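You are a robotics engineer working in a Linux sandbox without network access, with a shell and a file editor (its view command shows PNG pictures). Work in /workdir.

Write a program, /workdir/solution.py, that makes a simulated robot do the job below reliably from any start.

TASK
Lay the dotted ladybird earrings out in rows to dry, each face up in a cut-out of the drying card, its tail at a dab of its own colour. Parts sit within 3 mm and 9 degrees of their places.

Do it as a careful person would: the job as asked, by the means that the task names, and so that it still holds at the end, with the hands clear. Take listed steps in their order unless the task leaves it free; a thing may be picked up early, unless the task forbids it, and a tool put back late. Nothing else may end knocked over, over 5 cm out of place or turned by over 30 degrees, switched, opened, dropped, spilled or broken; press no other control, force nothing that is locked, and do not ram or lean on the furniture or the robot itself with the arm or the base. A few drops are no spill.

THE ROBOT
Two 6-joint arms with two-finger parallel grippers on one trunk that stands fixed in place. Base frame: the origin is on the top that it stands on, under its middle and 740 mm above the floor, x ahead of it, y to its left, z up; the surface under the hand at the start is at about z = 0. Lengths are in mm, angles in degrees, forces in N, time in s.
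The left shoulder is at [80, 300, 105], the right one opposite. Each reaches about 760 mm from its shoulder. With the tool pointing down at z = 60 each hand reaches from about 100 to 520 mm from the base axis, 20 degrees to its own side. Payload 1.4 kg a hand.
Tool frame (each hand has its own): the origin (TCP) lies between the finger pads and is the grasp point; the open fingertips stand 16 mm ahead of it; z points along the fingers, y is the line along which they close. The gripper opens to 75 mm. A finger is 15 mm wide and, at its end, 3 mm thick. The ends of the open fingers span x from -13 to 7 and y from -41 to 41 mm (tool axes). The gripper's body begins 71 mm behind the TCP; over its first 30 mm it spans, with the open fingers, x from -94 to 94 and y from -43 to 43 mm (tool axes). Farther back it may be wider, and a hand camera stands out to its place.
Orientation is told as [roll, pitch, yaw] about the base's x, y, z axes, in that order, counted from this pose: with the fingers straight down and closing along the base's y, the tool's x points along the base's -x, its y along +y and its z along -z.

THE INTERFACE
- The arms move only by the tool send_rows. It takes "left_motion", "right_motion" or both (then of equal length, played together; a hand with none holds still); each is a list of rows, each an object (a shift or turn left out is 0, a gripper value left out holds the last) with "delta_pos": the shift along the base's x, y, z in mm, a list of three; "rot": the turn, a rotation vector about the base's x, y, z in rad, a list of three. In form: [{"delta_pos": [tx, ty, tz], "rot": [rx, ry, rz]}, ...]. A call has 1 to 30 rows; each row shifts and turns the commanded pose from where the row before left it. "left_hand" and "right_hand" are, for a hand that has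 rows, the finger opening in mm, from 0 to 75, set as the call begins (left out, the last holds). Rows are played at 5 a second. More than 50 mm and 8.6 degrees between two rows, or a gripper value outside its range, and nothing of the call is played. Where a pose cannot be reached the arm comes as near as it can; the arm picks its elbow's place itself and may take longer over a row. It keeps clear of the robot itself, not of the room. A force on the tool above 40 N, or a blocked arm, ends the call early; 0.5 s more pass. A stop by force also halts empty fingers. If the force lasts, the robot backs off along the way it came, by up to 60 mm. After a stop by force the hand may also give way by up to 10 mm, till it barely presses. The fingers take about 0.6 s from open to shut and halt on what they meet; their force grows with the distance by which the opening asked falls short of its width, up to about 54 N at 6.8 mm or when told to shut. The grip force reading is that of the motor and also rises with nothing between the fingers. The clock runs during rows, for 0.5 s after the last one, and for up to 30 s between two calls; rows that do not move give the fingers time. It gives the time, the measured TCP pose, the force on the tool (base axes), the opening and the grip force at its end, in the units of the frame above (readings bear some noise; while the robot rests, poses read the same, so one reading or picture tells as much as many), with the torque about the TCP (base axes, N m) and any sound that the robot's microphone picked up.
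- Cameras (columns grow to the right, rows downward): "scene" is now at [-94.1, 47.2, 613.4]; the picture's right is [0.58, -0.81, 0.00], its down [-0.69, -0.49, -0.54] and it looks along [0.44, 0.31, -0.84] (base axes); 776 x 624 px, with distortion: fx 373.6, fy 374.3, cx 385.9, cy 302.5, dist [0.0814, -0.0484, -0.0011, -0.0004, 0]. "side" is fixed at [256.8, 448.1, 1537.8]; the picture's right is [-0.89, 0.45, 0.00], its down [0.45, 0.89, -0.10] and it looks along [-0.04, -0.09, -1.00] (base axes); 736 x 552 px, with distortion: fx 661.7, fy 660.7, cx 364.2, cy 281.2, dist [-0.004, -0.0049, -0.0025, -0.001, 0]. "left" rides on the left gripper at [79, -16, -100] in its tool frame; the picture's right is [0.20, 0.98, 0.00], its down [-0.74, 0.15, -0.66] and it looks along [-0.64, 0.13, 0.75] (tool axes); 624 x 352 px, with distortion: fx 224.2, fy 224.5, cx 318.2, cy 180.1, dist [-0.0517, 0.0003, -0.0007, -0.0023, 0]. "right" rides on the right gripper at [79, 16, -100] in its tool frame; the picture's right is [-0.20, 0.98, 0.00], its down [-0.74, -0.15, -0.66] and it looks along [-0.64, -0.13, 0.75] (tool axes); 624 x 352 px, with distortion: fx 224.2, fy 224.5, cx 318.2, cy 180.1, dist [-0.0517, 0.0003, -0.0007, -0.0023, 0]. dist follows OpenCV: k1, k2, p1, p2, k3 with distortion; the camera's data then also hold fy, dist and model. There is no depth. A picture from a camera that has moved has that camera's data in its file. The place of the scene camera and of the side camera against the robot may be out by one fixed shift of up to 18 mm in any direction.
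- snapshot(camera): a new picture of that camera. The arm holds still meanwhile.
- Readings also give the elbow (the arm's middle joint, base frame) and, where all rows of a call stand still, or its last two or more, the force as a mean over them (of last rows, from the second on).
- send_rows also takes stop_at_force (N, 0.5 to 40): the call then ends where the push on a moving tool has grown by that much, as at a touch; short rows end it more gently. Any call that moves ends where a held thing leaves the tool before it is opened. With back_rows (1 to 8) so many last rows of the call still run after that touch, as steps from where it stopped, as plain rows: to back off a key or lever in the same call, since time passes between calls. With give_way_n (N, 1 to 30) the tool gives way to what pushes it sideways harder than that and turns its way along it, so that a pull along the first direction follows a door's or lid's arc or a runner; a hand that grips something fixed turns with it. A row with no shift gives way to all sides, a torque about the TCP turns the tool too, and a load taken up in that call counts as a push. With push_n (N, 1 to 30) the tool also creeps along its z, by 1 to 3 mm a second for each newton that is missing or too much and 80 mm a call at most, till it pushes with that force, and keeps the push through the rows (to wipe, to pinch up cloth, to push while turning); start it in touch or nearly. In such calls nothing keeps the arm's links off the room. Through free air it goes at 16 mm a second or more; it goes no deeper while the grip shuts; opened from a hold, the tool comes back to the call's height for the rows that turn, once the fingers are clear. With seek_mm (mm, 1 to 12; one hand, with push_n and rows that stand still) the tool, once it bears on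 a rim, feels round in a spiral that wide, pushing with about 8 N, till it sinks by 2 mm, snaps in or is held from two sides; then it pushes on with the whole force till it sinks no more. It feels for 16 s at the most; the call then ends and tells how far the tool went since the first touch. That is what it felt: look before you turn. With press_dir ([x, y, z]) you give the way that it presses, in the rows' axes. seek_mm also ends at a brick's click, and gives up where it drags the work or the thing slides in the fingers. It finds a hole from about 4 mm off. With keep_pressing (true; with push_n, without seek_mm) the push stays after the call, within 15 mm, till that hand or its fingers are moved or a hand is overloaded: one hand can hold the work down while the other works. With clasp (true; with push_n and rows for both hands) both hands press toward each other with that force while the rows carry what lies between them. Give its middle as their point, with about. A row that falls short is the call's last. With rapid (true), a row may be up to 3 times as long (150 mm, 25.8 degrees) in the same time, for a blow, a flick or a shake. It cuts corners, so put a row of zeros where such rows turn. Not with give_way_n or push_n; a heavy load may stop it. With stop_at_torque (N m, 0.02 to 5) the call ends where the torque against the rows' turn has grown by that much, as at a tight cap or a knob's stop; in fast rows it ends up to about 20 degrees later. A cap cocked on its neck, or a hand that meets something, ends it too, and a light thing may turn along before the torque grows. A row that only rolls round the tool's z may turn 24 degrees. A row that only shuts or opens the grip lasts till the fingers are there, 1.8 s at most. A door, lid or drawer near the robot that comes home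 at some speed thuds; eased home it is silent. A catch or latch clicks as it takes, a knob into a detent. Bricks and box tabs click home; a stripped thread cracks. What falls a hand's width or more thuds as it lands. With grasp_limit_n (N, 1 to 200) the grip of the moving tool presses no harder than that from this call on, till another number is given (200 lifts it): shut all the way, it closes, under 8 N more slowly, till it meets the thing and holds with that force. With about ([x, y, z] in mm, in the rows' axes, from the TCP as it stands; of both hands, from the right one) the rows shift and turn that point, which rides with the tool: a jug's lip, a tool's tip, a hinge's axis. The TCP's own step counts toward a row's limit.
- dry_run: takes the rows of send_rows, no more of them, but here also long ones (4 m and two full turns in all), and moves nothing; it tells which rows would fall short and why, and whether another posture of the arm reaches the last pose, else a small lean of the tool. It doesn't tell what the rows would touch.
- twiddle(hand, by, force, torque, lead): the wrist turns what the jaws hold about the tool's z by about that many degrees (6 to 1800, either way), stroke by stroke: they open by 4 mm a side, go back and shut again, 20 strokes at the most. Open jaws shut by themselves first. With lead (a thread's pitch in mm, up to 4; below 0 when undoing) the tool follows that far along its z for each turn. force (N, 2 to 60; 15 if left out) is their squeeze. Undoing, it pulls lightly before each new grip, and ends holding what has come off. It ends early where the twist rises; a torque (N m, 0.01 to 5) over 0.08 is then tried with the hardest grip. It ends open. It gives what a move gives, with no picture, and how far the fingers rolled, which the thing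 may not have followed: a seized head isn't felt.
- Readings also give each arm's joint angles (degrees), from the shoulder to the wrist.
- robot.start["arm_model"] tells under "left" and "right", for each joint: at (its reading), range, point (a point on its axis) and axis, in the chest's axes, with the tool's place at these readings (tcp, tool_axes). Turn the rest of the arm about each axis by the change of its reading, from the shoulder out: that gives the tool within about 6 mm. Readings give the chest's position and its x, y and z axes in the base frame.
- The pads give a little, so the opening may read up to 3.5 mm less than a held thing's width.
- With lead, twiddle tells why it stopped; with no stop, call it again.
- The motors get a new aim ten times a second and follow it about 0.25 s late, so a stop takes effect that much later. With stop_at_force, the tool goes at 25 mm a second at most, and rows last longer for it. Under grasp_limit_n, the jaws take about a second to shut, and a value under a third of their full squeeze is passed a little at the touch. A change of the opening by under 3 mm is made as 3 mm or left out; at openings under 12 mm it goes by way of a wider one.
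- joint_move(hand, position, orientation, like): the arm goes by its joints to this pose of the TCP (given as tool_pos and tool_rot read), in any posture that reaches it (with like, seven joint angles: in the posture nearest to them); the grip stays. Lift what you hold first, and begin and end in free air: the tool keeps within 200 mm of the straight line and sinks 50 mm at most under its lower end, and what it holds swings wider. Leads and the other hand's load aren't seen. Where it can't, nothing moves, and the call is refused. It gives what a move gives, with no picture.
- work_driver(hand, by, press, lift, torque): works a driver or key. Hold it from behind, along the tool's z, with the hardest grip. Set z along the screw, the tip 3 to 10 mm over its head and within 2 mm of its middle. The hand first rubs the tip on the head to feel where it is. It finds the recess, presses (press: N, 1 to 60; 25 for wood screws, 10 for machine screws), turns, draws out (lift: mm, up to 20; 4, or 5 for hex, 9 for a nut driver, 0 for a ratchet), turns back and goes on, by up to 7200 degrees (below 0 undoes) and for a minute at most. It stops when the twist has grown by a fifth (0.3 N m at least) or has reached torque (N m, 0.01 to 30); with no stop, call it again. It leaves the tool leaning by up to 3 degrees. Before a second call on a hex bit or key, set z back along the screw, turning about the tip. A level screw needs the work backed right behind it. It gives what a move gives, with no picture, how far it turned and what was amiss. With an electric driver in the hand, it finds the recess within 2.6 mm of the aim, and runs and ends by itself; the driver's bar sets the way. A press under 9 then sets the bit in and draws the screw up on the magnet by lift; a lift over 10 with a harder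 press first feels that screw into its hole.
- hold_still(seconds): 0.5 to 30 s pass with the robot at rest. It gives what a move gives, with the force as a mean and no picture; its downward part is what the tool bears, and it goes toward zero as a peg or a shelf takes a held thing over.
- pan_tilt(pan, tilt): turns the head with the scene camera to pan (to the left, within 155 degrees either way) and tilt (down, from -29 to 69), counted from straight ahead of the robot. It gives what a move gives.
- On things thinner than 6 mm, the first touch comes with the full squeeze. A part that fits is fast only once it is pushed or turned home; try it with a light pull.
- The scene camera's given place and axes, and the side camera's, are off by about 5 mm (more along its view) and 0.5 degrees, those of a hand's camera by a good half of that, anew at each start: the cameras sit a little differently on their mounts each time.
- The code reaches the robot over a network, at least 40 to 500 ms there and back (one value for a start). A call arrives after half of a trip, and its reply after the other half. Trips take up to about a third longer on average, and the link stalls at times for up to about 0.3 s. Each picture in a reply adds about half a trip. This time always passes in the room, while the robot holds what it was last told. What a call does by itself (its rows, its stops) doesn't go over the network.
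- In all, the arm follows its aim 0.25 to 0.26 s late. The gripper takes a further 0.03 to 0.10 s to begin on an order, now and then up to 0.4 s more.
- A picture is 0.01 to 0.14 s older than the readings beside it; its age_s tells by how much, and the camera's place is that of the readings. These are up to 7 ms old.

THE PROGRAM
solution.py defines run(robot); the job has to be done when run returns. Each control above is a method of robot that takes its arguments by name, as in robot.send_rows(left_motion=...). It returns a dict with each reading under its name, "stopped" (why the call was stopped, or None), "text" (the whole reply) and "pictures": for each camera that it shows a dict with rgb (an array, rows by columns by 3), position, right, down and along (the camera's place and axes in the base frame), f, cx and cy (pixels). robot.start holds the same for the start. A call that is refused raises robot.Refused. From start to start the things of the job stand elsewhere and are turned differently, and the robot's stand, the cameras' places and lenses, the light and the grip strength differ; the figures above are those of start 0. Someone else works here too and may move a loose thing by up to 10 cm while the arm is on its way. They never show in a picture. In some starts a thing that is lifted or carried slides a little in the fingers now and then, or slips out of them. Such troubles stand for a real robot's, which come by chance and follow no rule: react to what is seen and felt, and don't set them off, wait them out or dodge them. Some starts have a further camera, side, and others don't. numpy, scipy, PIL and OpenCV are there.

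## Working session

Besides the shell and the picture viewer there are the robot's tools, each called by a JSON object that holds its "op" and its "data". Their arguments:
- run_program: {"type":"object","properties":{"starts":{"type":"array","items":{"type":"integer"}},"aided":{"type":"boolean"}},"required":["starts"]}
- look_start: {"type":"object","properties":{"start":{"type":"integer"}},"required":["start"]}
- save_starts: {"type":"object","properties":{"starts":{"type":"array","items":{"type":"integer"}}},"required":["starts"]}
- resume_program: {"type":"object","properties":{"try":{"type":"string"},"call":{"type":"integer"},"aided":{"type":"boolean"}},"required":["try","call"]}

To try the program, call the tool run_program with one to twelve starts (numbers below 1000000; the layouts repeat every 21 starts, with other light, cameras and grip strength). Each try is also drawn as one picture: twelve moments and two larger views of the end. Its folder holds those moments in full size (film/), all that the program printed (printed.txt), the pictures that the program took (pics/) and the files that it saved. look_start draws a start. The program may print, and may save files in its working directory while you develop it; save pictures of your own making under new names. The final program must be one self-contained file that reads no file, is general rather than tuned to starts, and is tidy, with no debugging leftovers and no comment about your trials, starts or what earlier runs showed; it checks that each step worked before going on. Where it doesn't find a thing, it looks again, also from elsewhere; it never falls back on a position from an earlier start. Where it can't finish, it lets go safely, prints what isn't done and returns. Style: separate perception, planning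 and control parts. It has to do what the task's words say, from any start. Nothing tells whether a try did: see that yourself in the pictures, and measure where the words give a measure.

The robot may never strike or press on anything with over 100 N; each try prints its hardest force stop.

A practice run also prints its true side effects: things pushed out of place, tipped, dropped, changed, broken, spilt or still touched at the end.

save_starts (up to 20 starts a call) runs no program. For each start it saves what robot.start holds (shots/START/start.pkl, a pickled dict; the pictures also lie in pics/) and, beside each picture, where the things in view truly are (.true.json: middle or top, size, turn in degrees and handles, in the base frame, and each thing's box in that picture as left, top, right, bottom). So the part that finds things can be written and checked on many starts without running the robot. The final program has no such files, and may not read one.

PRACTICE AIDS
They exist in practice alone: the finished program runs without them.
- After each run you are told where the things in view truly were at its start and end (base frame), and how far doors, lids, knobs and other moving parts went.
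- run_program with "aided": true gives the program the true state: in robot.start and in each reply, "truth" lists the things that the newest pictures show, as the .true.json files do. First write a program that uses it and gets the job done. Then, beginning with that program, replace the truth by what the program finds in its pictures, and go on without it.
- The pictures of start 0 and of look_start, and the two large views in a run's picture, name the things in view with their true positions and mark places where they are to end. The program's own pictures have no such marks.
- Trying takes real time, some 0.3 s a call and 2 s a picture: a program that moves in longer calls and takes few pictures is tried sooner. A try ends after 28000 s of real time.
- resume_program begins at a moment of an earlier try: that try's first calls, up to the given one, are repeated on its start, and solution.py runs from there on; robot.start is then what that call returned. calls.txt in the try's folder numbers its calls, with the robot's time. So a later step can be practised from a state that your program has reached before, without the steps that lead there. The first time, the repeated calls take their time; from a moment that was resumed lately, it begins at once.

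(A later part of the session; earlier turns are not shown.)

```bash
cd /workdir; ls; wc -l src/*; cat dev/trace.py; cat dev/build.sh
```

```text
__pycache__
dev
pics
runs
shots
solution.py
src
start0
   16 src/00_head.py
  285 src/10_geometry.py
   59 src/15_hand.py
  174 src/20_card.py
  169 src/30_earring.py
  130 src/35_room.py
  110 src/40_model.py
  190 src/45_scene.py
  298 src/50_plan.py
  196 src/60_control.py
  343 src/70_job.py
 1970 total


# ---- development only ----
import pickle, time, traceback
np.set_printoptions(suppress=True, linewidth=190, precision=2)
LOG, TR, T0, ST = [], open("trace.txt", "w"), time.time(), dict(call=0, pic=0, t=0, depth=0, truth=None, job=None)
KK = np.array([1, 1, 1, 57.3, 57.3, 57.3])
def tr(*a):
    print("%4d p%3d %5.0fs" % (ST["call"], ST["pic"], ST["t"]), " " * ST["depth"], *a, file=TR, flush=True)
def fp(m): return "(%.0f %.0f %.0f %.0f°)" % (*m[:3, 3], np.degrees(yaw_of(m)))
def show(x):
    if isinstance(x, Arm): return x.hand
    if isinstance(x, Earring): return "%s%s%s h%d" % (COLOURS[x.colour], fp(x.place), "c" * x.checked, x.handled)
    if isinstance(x, EarringFit): return "fit d%.2f s%.2f k%.2f h%.2f c%d" % (x.dots, x.seam, x.hook, x.head, x.colour)
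    if isinstance(x, Transfer):
        i = np.abs(GRASPS - x.grasp).sum((1, 2)).argmin()
        return "T[%s g(%d,%d,%d) cost %.1f slot %s spot %s]" % (x.arm.hand, (0, 180)[i // 7 % 2], (0, 13, -13, 26, -26, 39, -39)[i // 14], (0, 10, -10, 20, -20, 29, -29)[i % 7], x.cost, x.slot, x.spot is not None and fp(x.spot))
    if isinstance(x, np.ndarray) and x.shape == (4, 4): return fp(x)
    if isinstance(x, Picture): return "pic"
    if isinstance(x, float): return "%.2f" % x
    if isinstance(x, Exception): return repr(x)
    if isinstance(x, (list, tuple)) and len(x) < 6: return "[" + ",".join(show(y) for y in x) + "]"
    return str(x)[:60] if not callable(x) else "fn"
def wrap(owner, name, before=True, after=False):
    f = getattr(owner, name) if owner else globals()[name]
    def g(*a, **k):
        args = a[1:] if owner else a
        if before: tr(name, *map(show, args))
        ST["depth"] += 1; t = time.process_time()
        try: r = f(*a, **k)
        except Exception as e:
            tr("!", name, repr(e)); raise
        finally: ST["depth"] -= 1
        if after: tr(name, "->", show(r), "%.1fs" % (time.process_time() - t))
        return r
    if owner: setattr(owner, name, g)
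    else: globals()[name] = g
for n in "survey inspect pick seat put_down recover search check_card calibrate lay_out look_round".split(): wrap(Job, n)
wrap(Planner, "transfer", False, True); wrap(Scene, "find_earring", False, True); wrap(None, "seat_miss", False, True)
_settle = Arm.settle
def settle(self, aim, tol, tries):
    ms = []
    def aim2():
        grip, goal = aim(); ms.append(self.miss(self.links, grip, goal)); return grip, goal
    try: return _settle(self, aim2, tol, tries)
    finally:
        LOG.append(("settle", ST["call"], ms))
        if ms: tr("settle", len(ms) - 1, ms[0] * KK, ms[-1] * KK)
Arm.settle = settle
_held = fit_held
def fit_held(p, mount, held):
    r = _held(p, mount, held); d = None if r is None else pose_step(inverse(held) @ r) * KK
    LOG.append(("held", ST["pic"], held, r))
    if d is None or abs(d[:2]).max() > .6 or abs(d[5]) > 2: tr("held change", d)
    return r
_cal = ArmModel.calibrate
def cal(self, views, card, tips=None):
    r = _cal(self, views, card, tips)
    if tips is not None: tr("cal", r, (self.numbers - self.USUAL) / self.SPREAD); LOG.append(("cal", ST["pic"], views, card, tips, self.numbers))
    return r
ArmModel.calibrate = cal
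_sv = Scene.survey
def sv(self, pics, extra):
    _sv(self, pics, extra); tr("card", fp(self.card), "dabs", "".join("rygw?"[d] for d in self.dabs), "walls", np.array(self.room.walls), "loose", len(self.loose), " ".join("%s%.0f,%.0f" % ("rygw"[e.colour], *e.place[:2, 3]) for e in self.loose))
Scene.survey = sv
_bal = Scene.balance
def bal(self, p, cam):
    _bal(self, p, cam); job = ST["job"]
    LOG.append(("pic", ST["pic"], dict(call=ST["call"], cam=cam, pose=p.pose, read_pose=p.read_pose, neutral=p.neutral, focal=p.focal, centre=p.centre, dist=p.dist, card=self.card, filled=self.filled.copy(), votes=self.votes.copy(), head=self.head.numbers,
        loose=[(e.place, e.colour, e.checked, e.handled) for e in self.loose], truth=ST["truth"],
        arms=[dict(read=a.read, command=a.command, numbers=a.model.numbers, held=a.held, opening=a.opening, parked=a.parked, calibrated=a.calibrated) for a in job.arms])))
Scene.balance = bal
_init = Job.__init__
def init(self, robot): ST["job"] = self; _init(self, robot)
Job.__init__ = init
class Proxy:
    def __init__(self, robot): self.robot, self.start, self.Refused = robot, robot.start, robot.Refused; ST["truth"] = robot.start.get("truth")
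    def __getattr__(self, name):
        def call(**k):
            r = getattr(self.robot, name)(**k); ST["call"] += 1; ST["t"] = r.get("t", ST["t"])
            if r.get("pictures"): ST["pic"] += 1; ST["truth"] = r.get("truth")
            if r.get("stopped") or "out of reach" in r["text"] or "fall short" in r["text"]: tr("REPLY", name, r["text"] if name == "dry_run" else (r.get("stopped"), [l for l in r["text"].split("\n") if "force" in l or "reach" in l]))
            if name == "send_rows": LOG.append(("move", ST["call"], {a: b for a, b in r.items() if a not in ("text", "truth", "pictures")}, [a.command for a in ST["job"].arms]))
            if "sound" in r["text"] or "heard" in r["text"]: tr("SOUND", [l for l in r["text"].split("\n") if "sound" in l or "heard" in l])
            return r
        return call
_run = run
def run(robot):
    LOG.append(("start", robot.start))
    try: _run(Proxy(robot))
    except Exception: tr(traceback.format_exc()); print(traceback.format_exc()[-600:])
    finally:
        pickle.dump(LOG, open("log.pkl", "wb")); t = open("trace.txt").read()
        print("calls", ST["call"], "pics", ST["pic"], "real %.0f s" % (time.time() - T0), "cpu %.0f" % time.process_time(), {k: t.count(" " + k + " ") for k in ("pick", "seat", "put_down", "recover", "search", "calibrate")})
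#!/bin/bash
# usage: build.sh [extra files]  -> solution.py
cd /workdir; cat src/[0-8]*.py "$@" > solution.py; python3 -m py_compile solution.py && wc -l solution.py
```

```bash
cd /workdir; cat src/70_job*
```

```text
# ======================================================================================
# The job
# ======================================================================================

class Job:
    """Takes the earrings to the card colour by colour, checking each step."""

    HEAD_POSES = ((50, 58), (0, 60), (-50, 58))
    VIEW_HEIGHTS = ((45.0, 80.0, 130.0), (120.0, 80.0, 170.0))
    PICK_TOLERANCE = np.r_[1.5, 1.5, 2.5, rad([2, 2, 2.5])]
    SEAT_TOLERANCE = np.r_[0.4, 0.4, 1.1, rad([2.5, 2.5, 1.0])]
    MOST_TURNS, MOST_HANDLINGS = 150, 10

    def __init__(self, robot):
        self.robot = robot
        self.arms = [Arm(robot, hand) for hand in ("left", "right")]
        self.scene = Scene()
        self.planner = Planner(self.scene, self.arms)
        self.turns = 0

    # ---- looking -----------------------------------------------------------------------

    def scene_picture(self, data):
        picture = Picture(data)
        picture.pose = self.scene.head.camera(picture.read_pose)
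        capsules = [MAST] + [capsule for arm in self.arms for capsule in arm_capsules(arm.kinematics, arm.links)]
        picture.hidden = robot_cover(picture.pose, capsules, [arm.kinematics.base for arm in self.arms])
        self.scene.balance(picture, "scene")
        return picture

    def look_round(self):
        """Scene pictures of the whole table, from which the card's place is brought up to date."""
        for shift in (0, 20, -20):
            pictures = []
            for pan, tilt in self.HEAD_POSES:
                self.robot.pan_tilt(pan=pan + shift, tilt=tilt)
                pictures.append(self.scene_picture(self.robot.snapshot(camera="scene")["pictures"]["scene"]))
            if self.scene.find_card(pictures):
                return pictures
        raise Setback("the card isn't to be seen")

    def survey(self, extra=()):
        for arm in self.arms:
            self.park(arm)
        self.scene.survey(self.look_round(), extra)

    def look(self, arm):
        picture = arm.look()
        self.scene.balance(picture, arm.hand)
        return picture

    def look_at(self, place, heights):
        """Bring a hand's camera over a place; returns its picture."""
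        arm = self.planner.viewer(place, heights)
        self.use(arm)
        self.go(arm, self.planner.view(arm, place, heights)[1], OPEN)
        return self.look(arm)

    def inspect(self, earring):
        """See how an earring lies, and strike it off the list if it is seated or isn't there."""
        for heights in self.VIEW_HEIGHTS:
            picture = self.look_at(earring.place[:3, 3], heights)
            slot = self.scene.slot_under(earring)
            if slot is not None and self.scene.is_seated(picture, self.card_in(picture), slot):
                self.scene.loose.remove(earring)
                self.scene.filled[slot] = True
                return
            if self.scene.find_earring(picture, earring):
                return
        self.scene.loose.remove(earring)
        self.scene.false_spots.append(earring.place)
        self.scene.scan(picture, earring.place[:3, 3])

    def card_in(self, picture, held=None):
        """The card's pose in a hand's picture, where it has to be near its last place."""
        before, card = self.scene.card, self.scene.track_card(picture, held)
        if card is None or not same_place(before, card):
            raise Setback("the card has been moved")
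        return card

    # ---- moving ------------------------------------------------------------------------

    def reach(self, arm, links, opening):
        """Go along a clear way to these link angles."""
        for _ in range(3):
            path = self.planner.route(arm, links, opening)
            if path is not None:
                try:
                    return arm.follow(path, opening if arm.held is None else None, rehearse=True)
                except Unreachable:
                    self.planner.failures.append((arm, path[self.planner.tightest(arm, path, opening)]))
        self.planner.failures.append((arm, links))
        raise Unreachable("no clear way was found")

    def go(self, arm, tool, opening=OPEN):
        self.reach(arm, arm.model.solve(tool), opening)

    def rise(self, arm):
        """Lift the fingertips clear of the work."""
        height = apply(arm.tool, TIP[None])[0, 2]
        if height < HOVER - 3:
            arm.slide(raised(arm.tool, HOVER + CARD_TOP / 2 - height))

    def park(self, arm):
        for tries_left in (2, 1, 0):
            try:
                if not arm.parked:
                    self.rise(arm)
                    self.reach(arm, HOME, OPEN)
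                    arm.park()
            except Setback:
                self.planner.failures.append((arm, arm.links))
                if not tries_left:
                    raise

    def use(self, arm):
        """Make this the working arm, with the other one out of its way."""
        if arm.parked and not all(each.parked for each in self.arms):
            self.survey()
        for _ in range(3):
            if not arm.calibrated:
                self.calibrate(arm)
        if not arm.calibrated:
            raise Setback(f"the {arm.hand} hand's place can't be told from the card")
        if arm.parked:
            arm.unpark()

    def calibrate(self, arm):
        """Learn where a hand truly is from views of the card, which has to lie still meanwhile."""
        card, views, pictures = self.scene.card, [], []
        arm.model.adopt(ArmModel.USUAL)
        if arm.parked:
            arm.unpark()
        for tool in self.planner.card_views(arm, 11):
            try:
                self.go(arm, tool, WIDE_OPEN)
            except Unreachable:
                continue
            pictures.append(self.look(arm))
            seen = self.scene.sight_card(pictures[-1], search=len(views) < 3)
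            if seen is not None:
                views.append((arm.read, arm.command, seen))
                arm.model.calibrate(views, card)
        steady = len(views) >= 6
        if steady:
            fingertips = find_fingertips(pictures, arm.model.mount, arm.opening)
            steady = np.sort(arm.model.calibrate(views, card, fingertips))[-2] < 3
        self.survey()
        arm.calibrated = steady and same_place(card, self.scene.card)

    # ---- handling ----------------------------------------------------------------------

    def pick(self, arm, earring, grasp):
        """Take the earring with this grasp; returns False if it doesn't lie as planned for."""
        planned = earring.place
        self.go(arm, raised(planned @ grasp, HOVER))
        found = self.scene.find_earring(self.look(arm), earring)
        if not found or not same_place(planned, earring.place, 10, rad(8)):
            return False
        earring.handled += 1
        earring.checked = False
        place = earring.place
        arm.slide(raised(place @ grasp, 4), rehearse=True)
        for _ in range(2):
            arm.settle(lambda: (inverse(grasp), raised(place, 4)), self.PICK_TOLERANCE, 6)
            arm.touch_down(place @ grasp)
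            place = raised(place, arm.miss(arm.links, inverse(grasp), place)[2])
            picture = self.look(arm)
            fit = fit_lying(picture, place, earring.colour, 5, rad([-8, -4, 0, 4, 8]))
            if fit is None:
                raise Setback("the earring isn't between the fingers")
            place = picture.pose @ fit.seen
            if np.all(np.abs(arm.miss(arm.links, inverse(grasp), place)[:2]) < 3):
                break
            arm.slide(raised(arm.tool, 4))
        else:
            raise Setback("the fingers don't come to the earring's middle")
        held = inverse(arm.tool) @ place
        held[1, 3] = 0.0
        arm.set_fingers(0.0)
        arm.held = held
        self.rise_with(arm, earring)
        return True

    def rise_with(self, arm, earring):
        if not 12 < arm.opening < 22:
            raise Setback("the fingers didn't close on the earring")
        arm.slide(raised(arm.tool, HOVER))
        held = fit_held(self.look(arm), arm.model.mount, arm.held, earring.colour)
        if held is None:
            raise Setback("the earring isn't in the fingers")
        arm.held = held

    def seat(self, arm, earring, slot):
        """Line the held earring up over its cut-out, let it drop in and check how it lies."""
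        def aim():
            picture = self.look(arm)
            held = fit_held(picture, arm.model.mount, arm.held, earring.colour)
            if held is None or not same_place(inverse(arm.held) @ held, np.eye(4), 1.2, rad(5)):
                raise Setback("the earring has slid in the fingers")
            return arm.held, raised(self.card_in(picture, arm.tool @ arm.held) @ SEATS[slot], DROP)

        self.go(arm, raised(self.scene.card @ SEATS[slot] @ inverse(arm.held), DROP + 22))
        arm.slide(raised(aim()[1] @ inverse(arm.held), 1.5), 8.0, rehearse=True)
        if arm.settle(aim, self.SEAT_TOLERANCE, 14) > 2:
            self.scene.reopen(slot)
            raise Setback("the earring doesn't come to its cut-out")
        self.let_go(arm, earring)
        picture = self.look(arm)
        if self.scene.is_seated(picture, self.card_in(picture), slot):
            self.scene.loose.remove(earring)
            self.scene.filled[slot] = True

    def put_down(self, arm, earring, spot):
        tool = spot @ inverse(arm.held)
        self.go(arm, raised(tool, HOVER))
        arm.slide(raised(tool, 4), rehearse=True)
        arm.touch_down(tool)
        self.let_go(arm, earring)

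    def let_go(self, arm, earring):
        earring.place, earring.checked = self.scene.resting(arm.tool @ arm.held), False
        arm.held = None
        arm.set_fingers(RELEASE)
        arm.slide(raised(arm.tool, HOVER))

    def handle(self, earring):
        """Take one step with this earring: look at it, or move it toward its cut-out."""
        if not earring.checked:
            return self.inspect(earring)
        transfer = self.planner.transfer(earring)
        if transfer is None:
            earring.handled += 1
            raise Unreachable("no grasp was found")
        if transfer.arm.parked:
            return self.use(transfer.arm)
        if self.pick(transfer.arm, earring, transfer.grasp):
            if transfer.slot is None:
                self.put_down(transfer.arm, earring, transfer.spot)
            else:
                self.seat(transfer.arm, earring, transfer.slot)

    def recover(self, earring, setback):
        """Empty the hand safely and look at the scene anew."""
        for arm in self.arms:
            if arm.parked:
                continue
            if isinstance(setback, (Halted, Unreachable)):
                self.planner.failures.append((arm, arm.links))
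            if arm.held is not None and arm.opening > 12:
                try:
                    self.rise(arm)
                    self.look_round()
                    self.put_down(arm, earring, self.planner.resting_spot(arm, earring, arm.held))
                except Setback:
                    pass
            if arm.held is not None:
                self.let_go(arm, earring)
        self.survey()

    # ---- the whole ---------------------------------------------------------------------

    def candidates(self, colour):
        return [earring for earring in self.scene.loose
                if earring.colour == colour and earring.handled < self.MOST_HANDLINGS]

    def search(self, colour):
        """Look for a missing earring with the scene camera, then with the hands."""
        self.survey()
        for place in self.planner.lookouts():
            if self.candidates(colour):
                return
            try:
                self.scene.scan(self.look_at(place, self.VIEW_HEIGHTS[1]), place)
            except Unreachable:
                continue

    def lay_out(self, colour):
        """Fill the cut-outs of one colour."""
        searches = 0
        while self.scene.open_slots(colour).size and self.turns < self.MOST_TURNS and searches < 3:
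            self.turns += 1
            earring = min(self.candidates(colour), key=self.planner.urgency, default=None)
            try:
                if earring is None:
                    searches += 1
                    self.search(colour)
                else:
                    self.handle(earring)
            except Setback as setback:
                self.recover(earring, setback)

    def check_card(self):
        """Look once more at every filled cut-out."""
        due = list(np.flatnonzero(self.scene.filled))
        while due and self.turns < self.MOST_TURNS:
            self.turns += 1
            near = [slot for slot in due if apart(SEATS[slot], SEATS[due[0]]) < 50]
            try:
                middle = (self.scene.card @ SEATS[near])[:, :3, 3].mean(0)
                picture = self.look_at(middle, self.VIEW_HEIGHTS[0])
                card = self.card_in(picture)
                for slot in near:
                    if not self.scene.is_seated(picture, card, slot):
                        self.scene.reopen(slot)
                due = [slot for slot in due if slot not in near]
            except Setback as setback:
                self.recover(None, setback)

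    def work(self):
        first = self.scene_picture(self.robot.start["pictures"]["scene"])
        for arm in self.arms:
            arm.glide(np.r_[arm.links[0], HOME[1:]], OPEN)
            arm.glide(HOME)
            arm.park()
        self.survey([first])
        self.use(min(self.arms, key=lambda arm: np.linalg.norm(arm.kinematics.base - self.scene.card[:3, 3])))
        for _ in range(3):
            for colour in range(len(COLOURS)):
                self.lay_out(colour)
            self.check_card()
            if self.scene.filled.all():
                break
        for arm in self.arms:
            self.park(arm)

    def report(self):
        missing = [COLOURS[dab] if dab >= 0 else "unknown" for dab in self.scene.dabs[~self.scene.filled]]
        if missing:
            print("Not done: no earring was seated at these dabs:", ", ".join(missing))
        else:
            print("All earrings lie in their cut-outs.")


def run(robot):
    job = Job(robot)
    try:
        job.work()
    except (Setback, robot.Refused) as trouble:
        print("Stopped early:", trouble)
    job.report()
```

```bash
cd /workdir; cat src/00* src/10* src/15* src/20*
```

```text
"""Lay the ladybird earrings into the cut-outs of the drying card.

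Parts: geometry, perception, planning, control and the job that ties them together.
Lengths are in mm and angles in radians unless a name says otherwise.
"""
from copy import copy
from dataclasses import dataclass

import cv2
import numpy as np
from scipy import ndimage
from scipy.optimize import least_squares
from scipy.spatial.distance import cdist
from scipy.spatial.transform import Rotation

rad = np.radians


# ======================================================================================
# Geometry: poses, cameras and the arm's kinematics
# ======================================================================================

def axis_turn(axis, angle):
    """Rotation matrices about coordinate axis 0, 1 or 2; angle may be an array."""
    angle = np.asarray(angle, float)
    i, j = (axis + 1) % 3, (axis + 2) % 3
    m = np.zeros(angle.shape + (3, 3))
    m[..., axis, axis] = 1.0
    m[..., i, i] = m[..., j, j] = np.cos(angle)
    m[..., j, i] = np.sin(angle)
    m[..., i, j] = -np.sin(angle)
    return m


def pose(turn=np.eye(3), place=(0.0, 0.0, 0.0)):
    """4x4 poses from rotation matrices and positions (both may be batches)."""
    turn, place = np.asarray(turn, float), np.asarray(place, float)
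    m = np.zeros(np.broadcast_shapes(turn.shape[:-2], place.shape[:-1]) + (4, 4))
    m[..., :3, :3], m[..., :3, 3], m[..., 3, 3] = turn, place, 1.0
    return m


def flat_pose(x, y, yaw, z=0.0):
    x, y, yaw, z = np.broadcast_arrays(x, y, yaw, z)
    return pose(axis_turn(2, yaw), np.stack([x, y, z], -1))


def step_pose(step):
    """The pose of a six-vector: shift, then rotation vector."""
    step = np.asarray(step, float)
    return pose(Rotation.from_rotvec(step[..., 3:]).as_matrix(), step[..., :3])


def pose_step(m):
    return np.concatenate([m[..., :3, 3], Rotation.from_matrix(m[..., :3, :3]).as_rotvec()], -1)


def inverse(m):
    turn = np.swapaxes(m[..., :3, :3], -1, -2)
    return pose(turn, -(turn @ m[..., :3, 3:])[..., 0])


def apply(m, points):
    return points @ np.swapaxes(m[..., :3, :3], -1, -2) + m[..., None, :3, 3]


def raised(m, height):
    return pose(place=(0.0, 0.0, height)) @ m


def yaw_of(m):
    return np.arctan2(m[..., 1, 0], m[..., 0, 0])


def tilt_of(m):
    return np.arccos(np.clip(m[..., 2, 2], -1.0, 1.0))


def wrapped(angle):
    return (angle + np.pi) % (2 * np.pi) - np.pi


def apart(a, b):
    """Level distance between two poses."""
    return np.linalg.norm(a[..., :2, 3] - b[..., :2, 3], axis=-1)


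def levelled(m, z):
    return flat_pose(m[0, 3], m[1, 3], yaw_of(m), z)


def to_segment(points, a, b):
    way = b - a
    part = np.clip(((points - a) * way).sum(-1) / (way * way).sum(-1), 0, 1)
    return np.linalg.norm(points - a - part[..., None] * way, axis=-1)


def to_box(points, half):
    """Distance from a box round the origin; negative inside it."""
    out = np.abs(points) - half
    return np.linalg.norm(np.maximum(out, 0), axis=-1) + np.minimum(out.max(-1), 0)


def disk(radius):
    size = 2 * max(1, int(round(radius))) + 1
    return cv2.getStructuringElement(cv2.MORPH_ELLIPSE, (size, size))


class Picture:
    """An image with its lens, the camera pose as read, and the best estimate of that pose.

    neutral is the bare table's colour in it; hidden tells which points of the camera's frame
    lie behind the robot.
    """

    def __init__(self, data):
        self.rgb = np.asarray(data["rgb"], np.float32)
        self.focal = np.array([data["f"], data.get("fy", data["f"])], float)
        self.centre = np.array([data["cx"], data["cy"]], float)
        self.dist = np.array(data.get("dist", np.zeros(5)), float)
        axes = np.array([data["right"], data["down"], data["along"]], float).T
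        self.read_pose = pose(Rotation.from_matrix(axes).as_matrix(), data["position"])
        self.pose = self.read_pose
        self.neutral = np.median(self.rgb.reshape(-1, 3), 0)
        self.hidden = lambda points: np.zeros(points.shape[:-1], bool)

    def pixels(self, points):
        """Pixels of points given in the camera's frame; far outside if they are not in front."""
        depth = np.maximum(points[..., 2], 1e-3)
        x, y = points[..., 0] / depth, points[..., 1] / depth
        k1, k2, p1, p2, k3 = self.dist
        r2 = x * x + y * y
        gain = 1 + r2 * (k1 + r2 * (k2 + r2 * k3))
        uv = np.stack([x * gain + 2 * p1 * x * y + p2 * (r2 + 2 * x * x),
                       y * gain + p1 * (r2 + 2 * y * y) + 2 * p2 * x * y], -1)
        widest = 1.35 * np.linalg.norm(self.centre / self.focal)
        return np.where((r2 < widest ** 2)[..., None], uv * self.focal + self.centre, -1e4)

    def project(self, points):
        return self.pixels(apply(inverse(self.pose), points))

    def inside(self, uv, margin=2):
        size = np.array(self.rgb.shape[1::-1])
        return np.all((uv >= margin) & (uv <= size - 1 - margin), -1)

    def shows(self, points, margin=2):
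        """Which points, given in the camera's frame, are in view."""
        clear = self.inside(self.pixels(points), margin)
        clear[clear] = ~self.hidden(points[clear])
        return clear


def sample(image, uv):
    """Bilinear samples of an image at pixels of any array shape."""
    flat = np.asarray(uv, np.float32).reshape(-1, 2)
    layers = image[None] if image.ndim == 2 else np.moveaxis(image, -1, 0)
    values = [ndimage.map_coordinates(layer, flat.T[::-1], order=1, mode="nearest")
              for layer in layers]
    return np.stack(values, -1).reshape(uv.shape[:-1] + image.shape[2:])


class TopView:
    """Pictures laid on a level plane, white-balanced; each cell comes from the one that faces it best."""

    def __init__(self, pictures, middle, half, scale, z):
        self.scale, self.corner = scale, np.asarray(middle) - half
        rows, columns = np.indices((2 * np.asarray(half)[::-1] / scale).astype(int) + 1)
        self.points = np.dstack([self.corner[0] + scale * columns, self.corner[1] + scale * rows, z + 0 * rows])
        self.rgb = np.ones(rows.shape + (3,), np.float32)
        self.source, facing = np.full(rows.shape, -1), np.zeros(rows.shape)
        for index, picture in enumerate(pictures):
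            points = apply(inverse(picture.pose), self.points)
            cosine = points[..., 2] / np.linalg.norm(points, axis=-1)
            better = cosine > facing
            better[better] = picture.shows(points[better])
            self.rgb[better] = sample(picture.rgb, picture.pixels(points[better])) / picture.neutral
            self.source[better], facing[better] = index, cosine[better]
        self.valid = self.source >= 0

    def blurred(self, image, width):
        """The mean over the valid cells within about width mm."""
        weight = self.valid.astype(np.float32).reshape(self.valid.shape + (1,) * (image.ndim - 2))
        total, weight = (cv2.GaussianBlur(np.float32(layers), (0, 0), width / self.scale).reshape(layers.shape)
                         for layers in (image * weight, weight))
        return total / np.maximum(weight, 1e-3)

    def cells(self, points):
        """Row and column indices of the cells nearest to these points."""
        at = np.rint((np.asarray(points)[..., :2] - self.corner) / self.scale).astype(int)
        return tuple(np.clip(at[..., 1 - k], 0, size - 1) for k, size in enumerate(self.valid.shape))


TOOL_DOWN = np.diag([-1.0, 1.0, -1.0])
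WRIST_TO_TCP = np.array([44.3, 0.0, 166.2])
TIP_DEPTH = 16.0
TIP = np.array([0.0, 0.0, TIP_DEPTH])


class Kinematics:
    """One arm. Its joints: azimuth, shoulder, elbow, wrist pitch, wrist lean, tool roll."""

    SHOULDER, UPPER, FORE, BEND, WRIST = 20.0, 264.0, 252.24, np.arctan2(60.0, 245.0), 74.0

    def __init__(self, start, hand):
        model = start["arm_model"][hand]
        self.base = np.array(model["point"][0][:2] + [round(start["chest position"][2])], float)
        limits = rad(np.array(model["range"], float)[[0, 1, 3, 4, 5, 6]])
        limits[0] = np.sort(limits[0] * np.sign(model["axis"][0][2]))
        limits[4] -= np.pi / 2
        self.low, self.high = limits.T

    def frames(self, q):
        """Poses of upper arm, forearm, wrist link and tool for joint angles q (may be a batch)."""
        q = np.asarray(q, float)

        def link(turn, length=0.0, offset=0.0):
            return pose(turn, (offset, 0.0, length))

        upper = (pose(axis_turn(2, q[..., 0]), self.base)
                 @ link(axis_turn(1, q[..., 1]), offset=self.SHOULDER))
        fore = upper @ link(axis_turn(1, q[..., 2] - self.BEND), self.UPPER)
        wrist = fore @ link(axis_turn(1, q[..., 3] + self.BEND), self.FORE)
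        tool = (wrist @ link(axis_turn(0, q[..., 4]) @ axis_turn(2, q[..., 5]), self.WRIST)
                @ pose(place=WRIST_TO_TCP))
        return upper, fore, wrist, tool

    def tool(self, q):
        return self.frames(q)[3]

    def stance(self, q):
        """Postures as azimuth, the wrist's reach, the fingertips' height, pitch, lean and roll."""
        tool = self.tool(q)
        wrist = tool[..., :3, 3] - tool[..., :3, :3] @ WRIST_TO_TCP - self.base
        return np.stack([q[..., 0], np.hypot(wrist[..., 0], wrist[..., 1]), (tool @ np.r_[TIP, 1])[..., 2],
                         q[..., 1:4].sum(-1), q[..., 4], q[..., 5]], -1)

    def posture(self, stance):
        """Joint angles for stances, elbow up; NaN where one is out of reach."""
        azimuth, reach, height, pitch, lean, roll = np.moveaxis(stance, -1, 0)
        drop = (axis_turn(1, pitch) @ axis_turn(0, lean) @ axis_turn(2, roll) @ (WRIST_TO_TCP + TIP))[..., 2]
        out = reach - self.SHOULDER - self.WRIST * np.sin(pitch)
        up = height - drop - self.base[2] - self.WRIST * np.cos(pitch)
        cosine = (out ** 2 + up ** 2 - self.UPPER ** 2 - self.FORE ** 2) / (2 * self.UPPER * self.FORE)
        bend = np.arccos(np.where(np.abs(cosine) <= 1, cosine, np.nan))
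        shoulder = np.arctan2(out, up) - np.arctan2(self.FORE * np.sin(bend),
                                                    self.UPPER + self.FORE * np.cos(bend))
        elbow = bend + self.BEND
        return np.stack([azimuth, shoulder, elbow, pitch - shoulder - elbow, lean, roll], -1)

    def joints(self, tool):
        """Joint angles for tool poses."""
        wrist = tool[..., :3, 3] - tool[..., :3, :3] @ WRIST_TO_TCP - self.base
        azimuth = np.arctan2(wrist[..., 1], wrist[..., 0])
        m = axis_turn(2, -azimuth) @ tool[..., :3, :3]
        return self.posture(np.stack([
            azimuth, np.hypot(wrist[..., 0], wrist[..., 1]), (tool @ np.r_[TIP, 1])[..., 2],
            np.arctan2(m[..., 0, 2], m[..., 2, 2]) % (2 * np.pi), -np.arcsin(np.clip(m[..., 1, 2], -1, 1)),
            np.arctan2(m[..., 1, 0], m[..., 1, 1])], -1))

    def slack(self, q):
        """The least angle to a joint's end or to a stretched elbow; negative if out of reach."""
        room = np.minimum(q - self.low, self.high - q).min(-1)
        return np.nan_to_num(np.minimum(room, q[..., 2] - self.BEND - rad(12)), nan=-1.0)


# The robot's own bulk. Capsules are (one end, other end, radius), spheres (x, y, z, radius).

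MAST = (np.array([-10.0, 0.0, 0.0]), np.array([-150.0, 0.0, 560.0]), 40.0)
MAST_FOOT = (np.array([-11.0, 0.0, 0.0]), np.array([32.0, 16.0, 44.0]), 30.0)
PLATE_HALF = np.array([45.0, 110.0, 52.0])
SHOULDER_RADIUS, UPPER_RADIUS = 47.0, 43.0
WRIST_SPHERES = np.array([(-65.0, 0, 74, 36), (0, 0, 0, 38), (0, 0, 40, 35)])
FINGERTIP_SPHERES = 8          # so many of the hand's spheres, the first, may rest on the table
FORE_SPHERES = np.array([(-8.0, 0, 0, 55), (-50, 0, 15, 48), (-35, 0, 85, 40), (-22, 0, 145, 38), (-10, 0, 200, 36)])


def hand_spheres(opening, lens):
    """Spheres that fill the hand, in the tool frame; lens is the camera's place there."""
    inner = opening / 2
    wide = max(inner + 30, 45)
    fingers = [(x, side * (inner + out), z, radius)
               for xs, out, z, radius in (((-4, 4), 1.7, 13.5, 2.5), ((-12, 2), 2.5, 2, 4),
                                          ((-22, 2), 4, -12, 6), ((-28, 0), 12, -38, 12))
               for x in xs for side in (-1, 1)]
    slab = [(x, y, -68, 18) for x in (-76, -41, -6) for y in np.linspace(18 - wide, wide - 18, 4)]
    corners = [(-89, y, -55, 5) for y in (-36, 0, 36)]
    motor = [(-44, 0, z, 32) for z in (-105, -135, -170)]
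    camera = [(lens[0] + 6, lens[1], lens[2] - 11, 21), (25, lens[1] / 2, -115, 12), (50, lens[1], -112, 12)]
    return np.array(fingers + corners + slab + motor + camera, float)


def arm_capsules(kinematics, q):
    """Capsules that enclose an arm at these joint angles."""
    upper, fore, wrist, tool = kinematics.frames(q)
    shoulder, elbow, lens = upper[:3, 3], fore[:3, 3], apply(tool, np.array([[85.0, 0, -110]]))[0]
    knuckle = apply(fore, FORE_SPHERES[1:2, :3])[0]
    palm, motor = apply(tool, np.array([[-40.0, 0, -68], -WRIST_TO_TCP]))
    return [(kinematics.base * (1, 1, 0), shoulder, SHOULDER_RADIUS), (shoulder, (shoulder + elbow) / 2, 36.0),
            ((shoulder + 2 * elbow) / 3, elbow, 55.0), (elbow, knuckle, 55.0), (knuckle, wrist[:3, 3], 42.0),
            (wrist[:3, 3], motor, 42.0), (motor, apply(wrist, WRIST_SPHERES[:1, :3])[0], 42.0),
            (motor, palm, 65.0), (palm, tool[:3, 3], 42.0), (palm, lens, 35.0)]


# ======================================================================================
# Perception: the hand in its own camera
# ======================================================================================
# Cross-sections of a finger in the tool frame: z, far x, near x, thickness.

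FINGER = np.array([(-48.0, -34.0, 6.2, 22.5), (-12.0, -27.8, 6.4, 7.3), (TIP_DEPTH, -6.4, 5.85, 2.6)])
FINGER_GAP = 0.35


def finger_section(z):
    return [np.interp(z, FINGER[:, 0], column) for column in FINGER.T[1:]]


def hand_cover(mount, opening, margin=1.0):
    """A test of which points, given in the camera's frame, the hand hides."""
    eye, x = mount[:3, 3], np.linspace(7.0, -35.0, 15)

    def hidden(points):
        way = apply(mount, points) - eye
        part = (x - eye[0]) / np.minimum(way[..., :1], -1e-3)
        y, z = np.abs(eye[1] + part * way[..., 1:2]), eye[2] + part * way[..., 2:]
        far, _, thickness = finger_section(z)
        depth = y - opening / 2 - FINGER_GAP
        finger = (z < TIP_DEPTH + margin) & (x > far - margin) & (depth > -margin) & (depth < thickness + margin)
        body = (z < FINGER[0, 0] + 2) & (y < 65)
        return ((finger | body) & (part < 1)).any(-1)

    return hidden


def finger_outline(opening):
    """Points on the outline of the wide-open fingers, and the way out of the finger at each."""
    z = np.arange(-11.0, 15.1, 1.5)
    far, near, thickness = finger_section(z)
    points, ways = [], []
    for side in (-1, 1):
        inner = side * (opening / 2 + FINGER_GAP)
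        points += [np.c_[far, np.full(len(z), inner), z], np.c_[near, inner + side * thickness, z],
                   np.tile((near[-1], inner + side * thickness[-1] / 2, TIP_DEPTH), (4, 1))]
        ways += [np.tile((0, -side, 0), (len(z), 1)), np.tile((0, side, 0), (len(z), 1)),
                 np.tile((0.7, 0, 0.7), (4, 1))]
    return np.vstack(points), np.vstack(ways)


def find_fingertips(pictures, mount, opening):
    """The middle between the fingertips in the camera's frame, from pictures of unlike backgrounds."""
    image = cv2.GaussianBlur(np.percentile([p.rgb.mean(-1) for p in pictures], 75, 0), (0, 0), 0.6)
    points, ways = finger_outline(opening)
    seen = inverse(mount)
    shifts = np.stack(np.meshgrid(*[np.arange(-6.0, 6.1)] * 3), -1).reshape(-1, 3)
    best = np.zeros(3)
    for step, width in ((1.2, 1.2), (0.3, 0.6), (0.08, 0.6)):
        trials = best + step * shifts
        outer, inner = (sample(image, pictures[0].pixels(apply(seen, points + way) + trials[:, None]))
                        for way in (width * ways, -width * ways))
        best = trials[(outer - inner).sum(1).argmax()]
    return apply(seen, TIP[None])[0] + best


# ======================================================================================
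# Perception: the card
# ======================================================================================
# Card frame: origin in the middle of its top face, x from the dabs toward the hooks, z up.

COLOURS = ("red", "yellow", "green", "white")
CARD_HALF = np.array([85.0, 155.0])
CARD_TOP = 10.3
SLOT_DEPTH = 2.25
SLOT_TAILS = np.array([(x, 36.0 * (3.5 - i), 0.0) for x in (25.0, -53.0) for i in range(8)])
SLOT_WIDE, SLOT_NARROW = (24.0, 10.05), (46.0, 7.05)     # where each part ends, its half width
DABS = SLOT_TAILS + (-7.3, 0.0, 0.5)


def card_edges():
    """Points on the card's edges, their normals toward the top face, and their slot (or -1)."""
    rows = []
    (step, wide), (end, narrow) = SLOT_WIDE, SLOT_NARROW
    for slot, (x, y, _) in enumerate(SLOT_TAILS):
        for side in (-1, 1):
            for part in (0.12, 0.37, 0.63, 0.88):
                rows.append((x + step * part, y + side * wide, 0, side, slot))
                rows.append((x + step + (end - step) * part, y + side * narrow, 0, side, slot))
            for part in (0.25, 0.7):
                rows.append((x, y + side * part * wide, -1, 0, slot))
                rows.append((x + end, y + side * part * narrow, 1, 0, slot))
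    for side in (-1, 1):
        rows += [(side * CARD_HALF[0], y, -side, 0, -1) for y in np.linspace(-149, 149, 50)]
        rows += [(x, side * CARD_HALF[1], 0, -side, -1) for x in np.linspace(-79, 79, 28)]
    rows = np.array(rows, float)
    zeros = np.zeros(len(rows))
    return np.c_[rows[:, :2], zeros], np.c_[rows[:, 2:4], zeros], rows[:, 4].astype(int)


EDGE_POINTS, EDGE_NORMALS, EDGE_SLOTS = card_edges()


def warmth(rgb):
    """Red over blue, from -1 to 1: high on the card, whatever its shade."""
    return (rgb[..., 0] - rgb[..., 2]) / (rgb[..., 0] + rgb[..., 2] + 12.0)


@dataclass
class CardFit:
    seen: np.ndarray          # the card's pose in the camera's frame
    share: float              # share of the edge points in view that were found
    count: int


def find_edges(picture, image, seen, reach, keep):
    """The strongest rise within reach pixels across each of the kept edge points."""
    points, normals = EDGE_POINTS[keep], EDGE_NORMALS[keep]
    at = picture.pixels(apply(seen, points))
    along = picture.pixels(apply(seen, points + np.cross(normals, (0, 0, 0.5)))) - at
    across = np.c_[along[:, 1], -along[:, 0]] / (np.linalg.norm(along, axis=1)[:, None] + 1e-9)
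    outward = ((picture.pixels(apply(seen, points + 0.5 * normals)) - at) * across).sum(1)
    across *= np.sign(outward)[:, None]
    steps = np.arange(-reach - 1, reach + 1.01, 0.25)
    profile = sample(image, at[:, None] + steps[None, :, None] * across[:, None])
    rise = profile[:, 8:] - profile[:, :-8]
    best = rise.argmax(1)
    rows, peak = np.arange(len(best)), np.clip(best, 2, rise.shape[1] - 3)
    before, top, after = (rise[rows, peak + k] for k in (-2, 0, 2))
    shift = steps[peak + 4] + 0.25 * (before - after) / np.minimum(before - 2 * top + after, -1e-6)
    found = (best == peak) & (top > 3 + 0.12 * np.abs(profile).max(1)) & (np.abs(shift) < reach)
    return points[found], (at + shift[:, None] * across)[found], across[found]


def fit_card(picture, seen, reaches=(6, 4, 2.5, 2)):
    """Refine the card's pose in the camera's frame on its edges; None if too few are found."""
    image = cv2.GaussianBlur(picture.rgb[..., 0] - picture.rgb[..., 2], (0, 0), 0.6)
    prior = np.diag([1 / 8.0] * 3 + [1 / rad(3)] * 3)
    for reach in reaches:
        points = apply(seen, EDGE_POINTS)
        keep = picture.shows(points, reach + 2)
        if keep.sum() < 40:
            return None
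        points, edge, across = find_edges(picture, image, seen, reach, keep)
        if len(points) < 30:
            return None
        weights = np.ones(len(points))
        for _ in range(5):
            trials = seen @ step_pose(np.vstack([np.zeros(6), np.diag([1e-2] * 3 + [1e-4] * 3)]))
            errors = ((picture.pixels(apply(trials, points)) - edge) * across).sum(-1)
            jacobian = ((errors[1:] - errors[0]).T / ([1e-2] * 3 + [1e-4] * 3))
            weights = 1 / (1 + (errors[0] / (reach / 6)) ** 2)
            weight = (jacobian.T * weights) @ jacobian
            seen = seen @ step_pose(-np.linalg.solve(weight + prior ** 2, (jacobian.T * weights) @ errors[0]))
    count = int((np.abs(errors[0]) < 0.7).sum())
    return CardFit(seen, count / keep.sum(), count)


def card_template(scale, size):
    """What the card adds to card_clues, as weights; the middle of the image is its middle."""
    x, y = (np.indices((size, size))[::-1] - (size - 1) / 2) * scale

    def box(x0, x1, y0, half):
        return (x > x0) & (x < x1) & (np.abs(y - y0) < half)

    face = box(-CARD_HALF[0], CARD_HALF[0], 0, CARD_HALF[1])
    border = box(-CARD_HALF[0] - 12, CARD_HALF[0] + 12, 0, CARD_HALF[1] + 12) & ~face
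    slots, dabs = np.zeros_like(face), np.zeros_like(face)
    for (tail, middle, _), dab in zip(SLOT_TAILS, DABS):
        for end, half in (SLOT_WIDE, SLOT_NARROW):
            slots |= box(tail, tail + end, middle, half)
        dabs |= np.hypot(x - dab[0], y - dab[1]) < 5
    top = face & ~slots & ~dabs
    return np.dstack([0.4 * top - 1.0 * border, 0.4 * top - 1.0 * slots, 3.0 * dabs - 0.1 * top]).astype(np.float32)


def card_clues(top):
    """Per cell of a top view: how brown it is, how much lighter than its surroundings, how dab-like."""
    view, valid, scale = 128 * top.rgb, top.valid, top.scale
    brown = np.clip((warmth(view) - 0.12) / 0.15, 0, 1) * (view[..., 1] > view[..., 2])
    light = np.log(view[..., 0] + 8)
    lighter = np.clip((light - cv2.GaussianBlur(light, (0, 0), 14 / scale)) / 0.25, -1, 1)
    hue = view / (view.sum(-1, keepdims=True) + 24)
    card_hue = np.median(hue[brown > 0.9], 0) if (brown > 0.9).any() else hue.mean((0, 1))
    odd = np.clip(np.linalg.norm(hue - card_hue, axis=-1) / 0.15, 0, 1) * (view.max(-1) > 50)
    among_brown = np.clip(2 * cv2.GaussianBlur(brown, (0, 0), 12 / scale) - 0.5, 0, 1)
    return (np.dstack([brown, lighter * among_brown, odd * among_brown]) * valid[..., None]).astype(np.float32)


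def search_card(pictures, middle, half, yaws):
    """The card's pose that best explains the pictures, within half of middle and among yaws."""
    scale, size = 2.5, 153
    clues = card_clues(TopView(pictures, middle, np.asarray(half) + scale * (size - 1) / 2, scale, CARD_TOP))
    template, best = card_template(scale, size), (-np.inf, None)
    for yaw in yaws:
        turn = cv2.getRotationMatrix2D(((size - 1) / 2,) * 2, -np.degrees(yaw), 1.0)
        scores = cv2.matchTemplate(clues, cv2.warpAffine(template, turn, (size, size)), cv2.TM_CCORR)
        _, score, _, at = cv2.minMaxLoc(scores)
        if score > best[0]:
            best = (score, flat_pose(*(np.asarray(middle) - half + scale * np.array(at)), yaw, CARD_TOP))
    return best[1]


DAB_TINTS = np.array([(0.1, -1.0, -1.0), (0.32, 0.36, -0.6), (-0.75, 0.1, -0.77), (0.38, 0.62, 0.93)])


def read_dabs(picture, seen):
    """Each dab's index in COLOURS, judged against the card beside it; -1 where it can't be told."""
    ring = 2.2 * axis_turn(2, np.arange(6) * np.pi / 3)[:, :, 0]
    offsets = np.vstack([ring, [(0, 0, 0), (0, 12, 0), (0, -12, 0), (-9, 0, 0)]])
    points = apply(seen, (DABS[:, None] + offsets).reshape(-1, 3))
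    clear = picture.shows(points)
    colours = sample(picture.rgb, picture.pixels(points)).reshape(len(DABS), -1, 3)
    tint = np.log((np.median(colours[:, :7], 1) + 4) / (np.median(colours[:, 7:], 1) + 4))
    misses = np.linalg.norm(tint[:, None] - DAB_TINTS, axis=-1)
    sure = clear.reshape(len(DABS), -1).all(1) & (misses.min(1) < 0.65 * np.linalg.norm(tint, axis=1))
    return np.where(sure, misses.argmin(1), -1)


def dab_votes(picture, seen, dabs):
    """How many dabs show the colour known for them, less twice those that show another."""
    read = read_dabs(picture, seen)
    both = (read >= 0) & (dabs >= 0)
    return int((read == dabs)[both].sum() - 2 * (read != dabs)[both].sum())


def settle_card(picture, seen, dabs):
    """Fit the card from a rough pose that may be out by whole cut-outs."""
    reaches = (10, 8, 6, 4, 2.5, 2)
    first = fit_card(picture, seen, reaches)
    if first is None:
        return None
    shifts = [(78.0 * row, 36.0 * column, 0.0) for row in (-1, 0, 1) for column in range(-4, 5)]
    poses = [first.seen @ pose(place=shift) for shift in sorted(shifts, key=np.linalg.norm)]
    poses.sort(key=lambda m: -dab_votes(picture, m, dabs))
    fits = [fit for fit in (fit_card(picture, m, reaches[2:]) for m in poses[:4]) if fit]
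    return max(fits, default=None,
               key=lambda fit: fit.share + 0.02 * dab_votes(picture, fit.seen, dabs))
```

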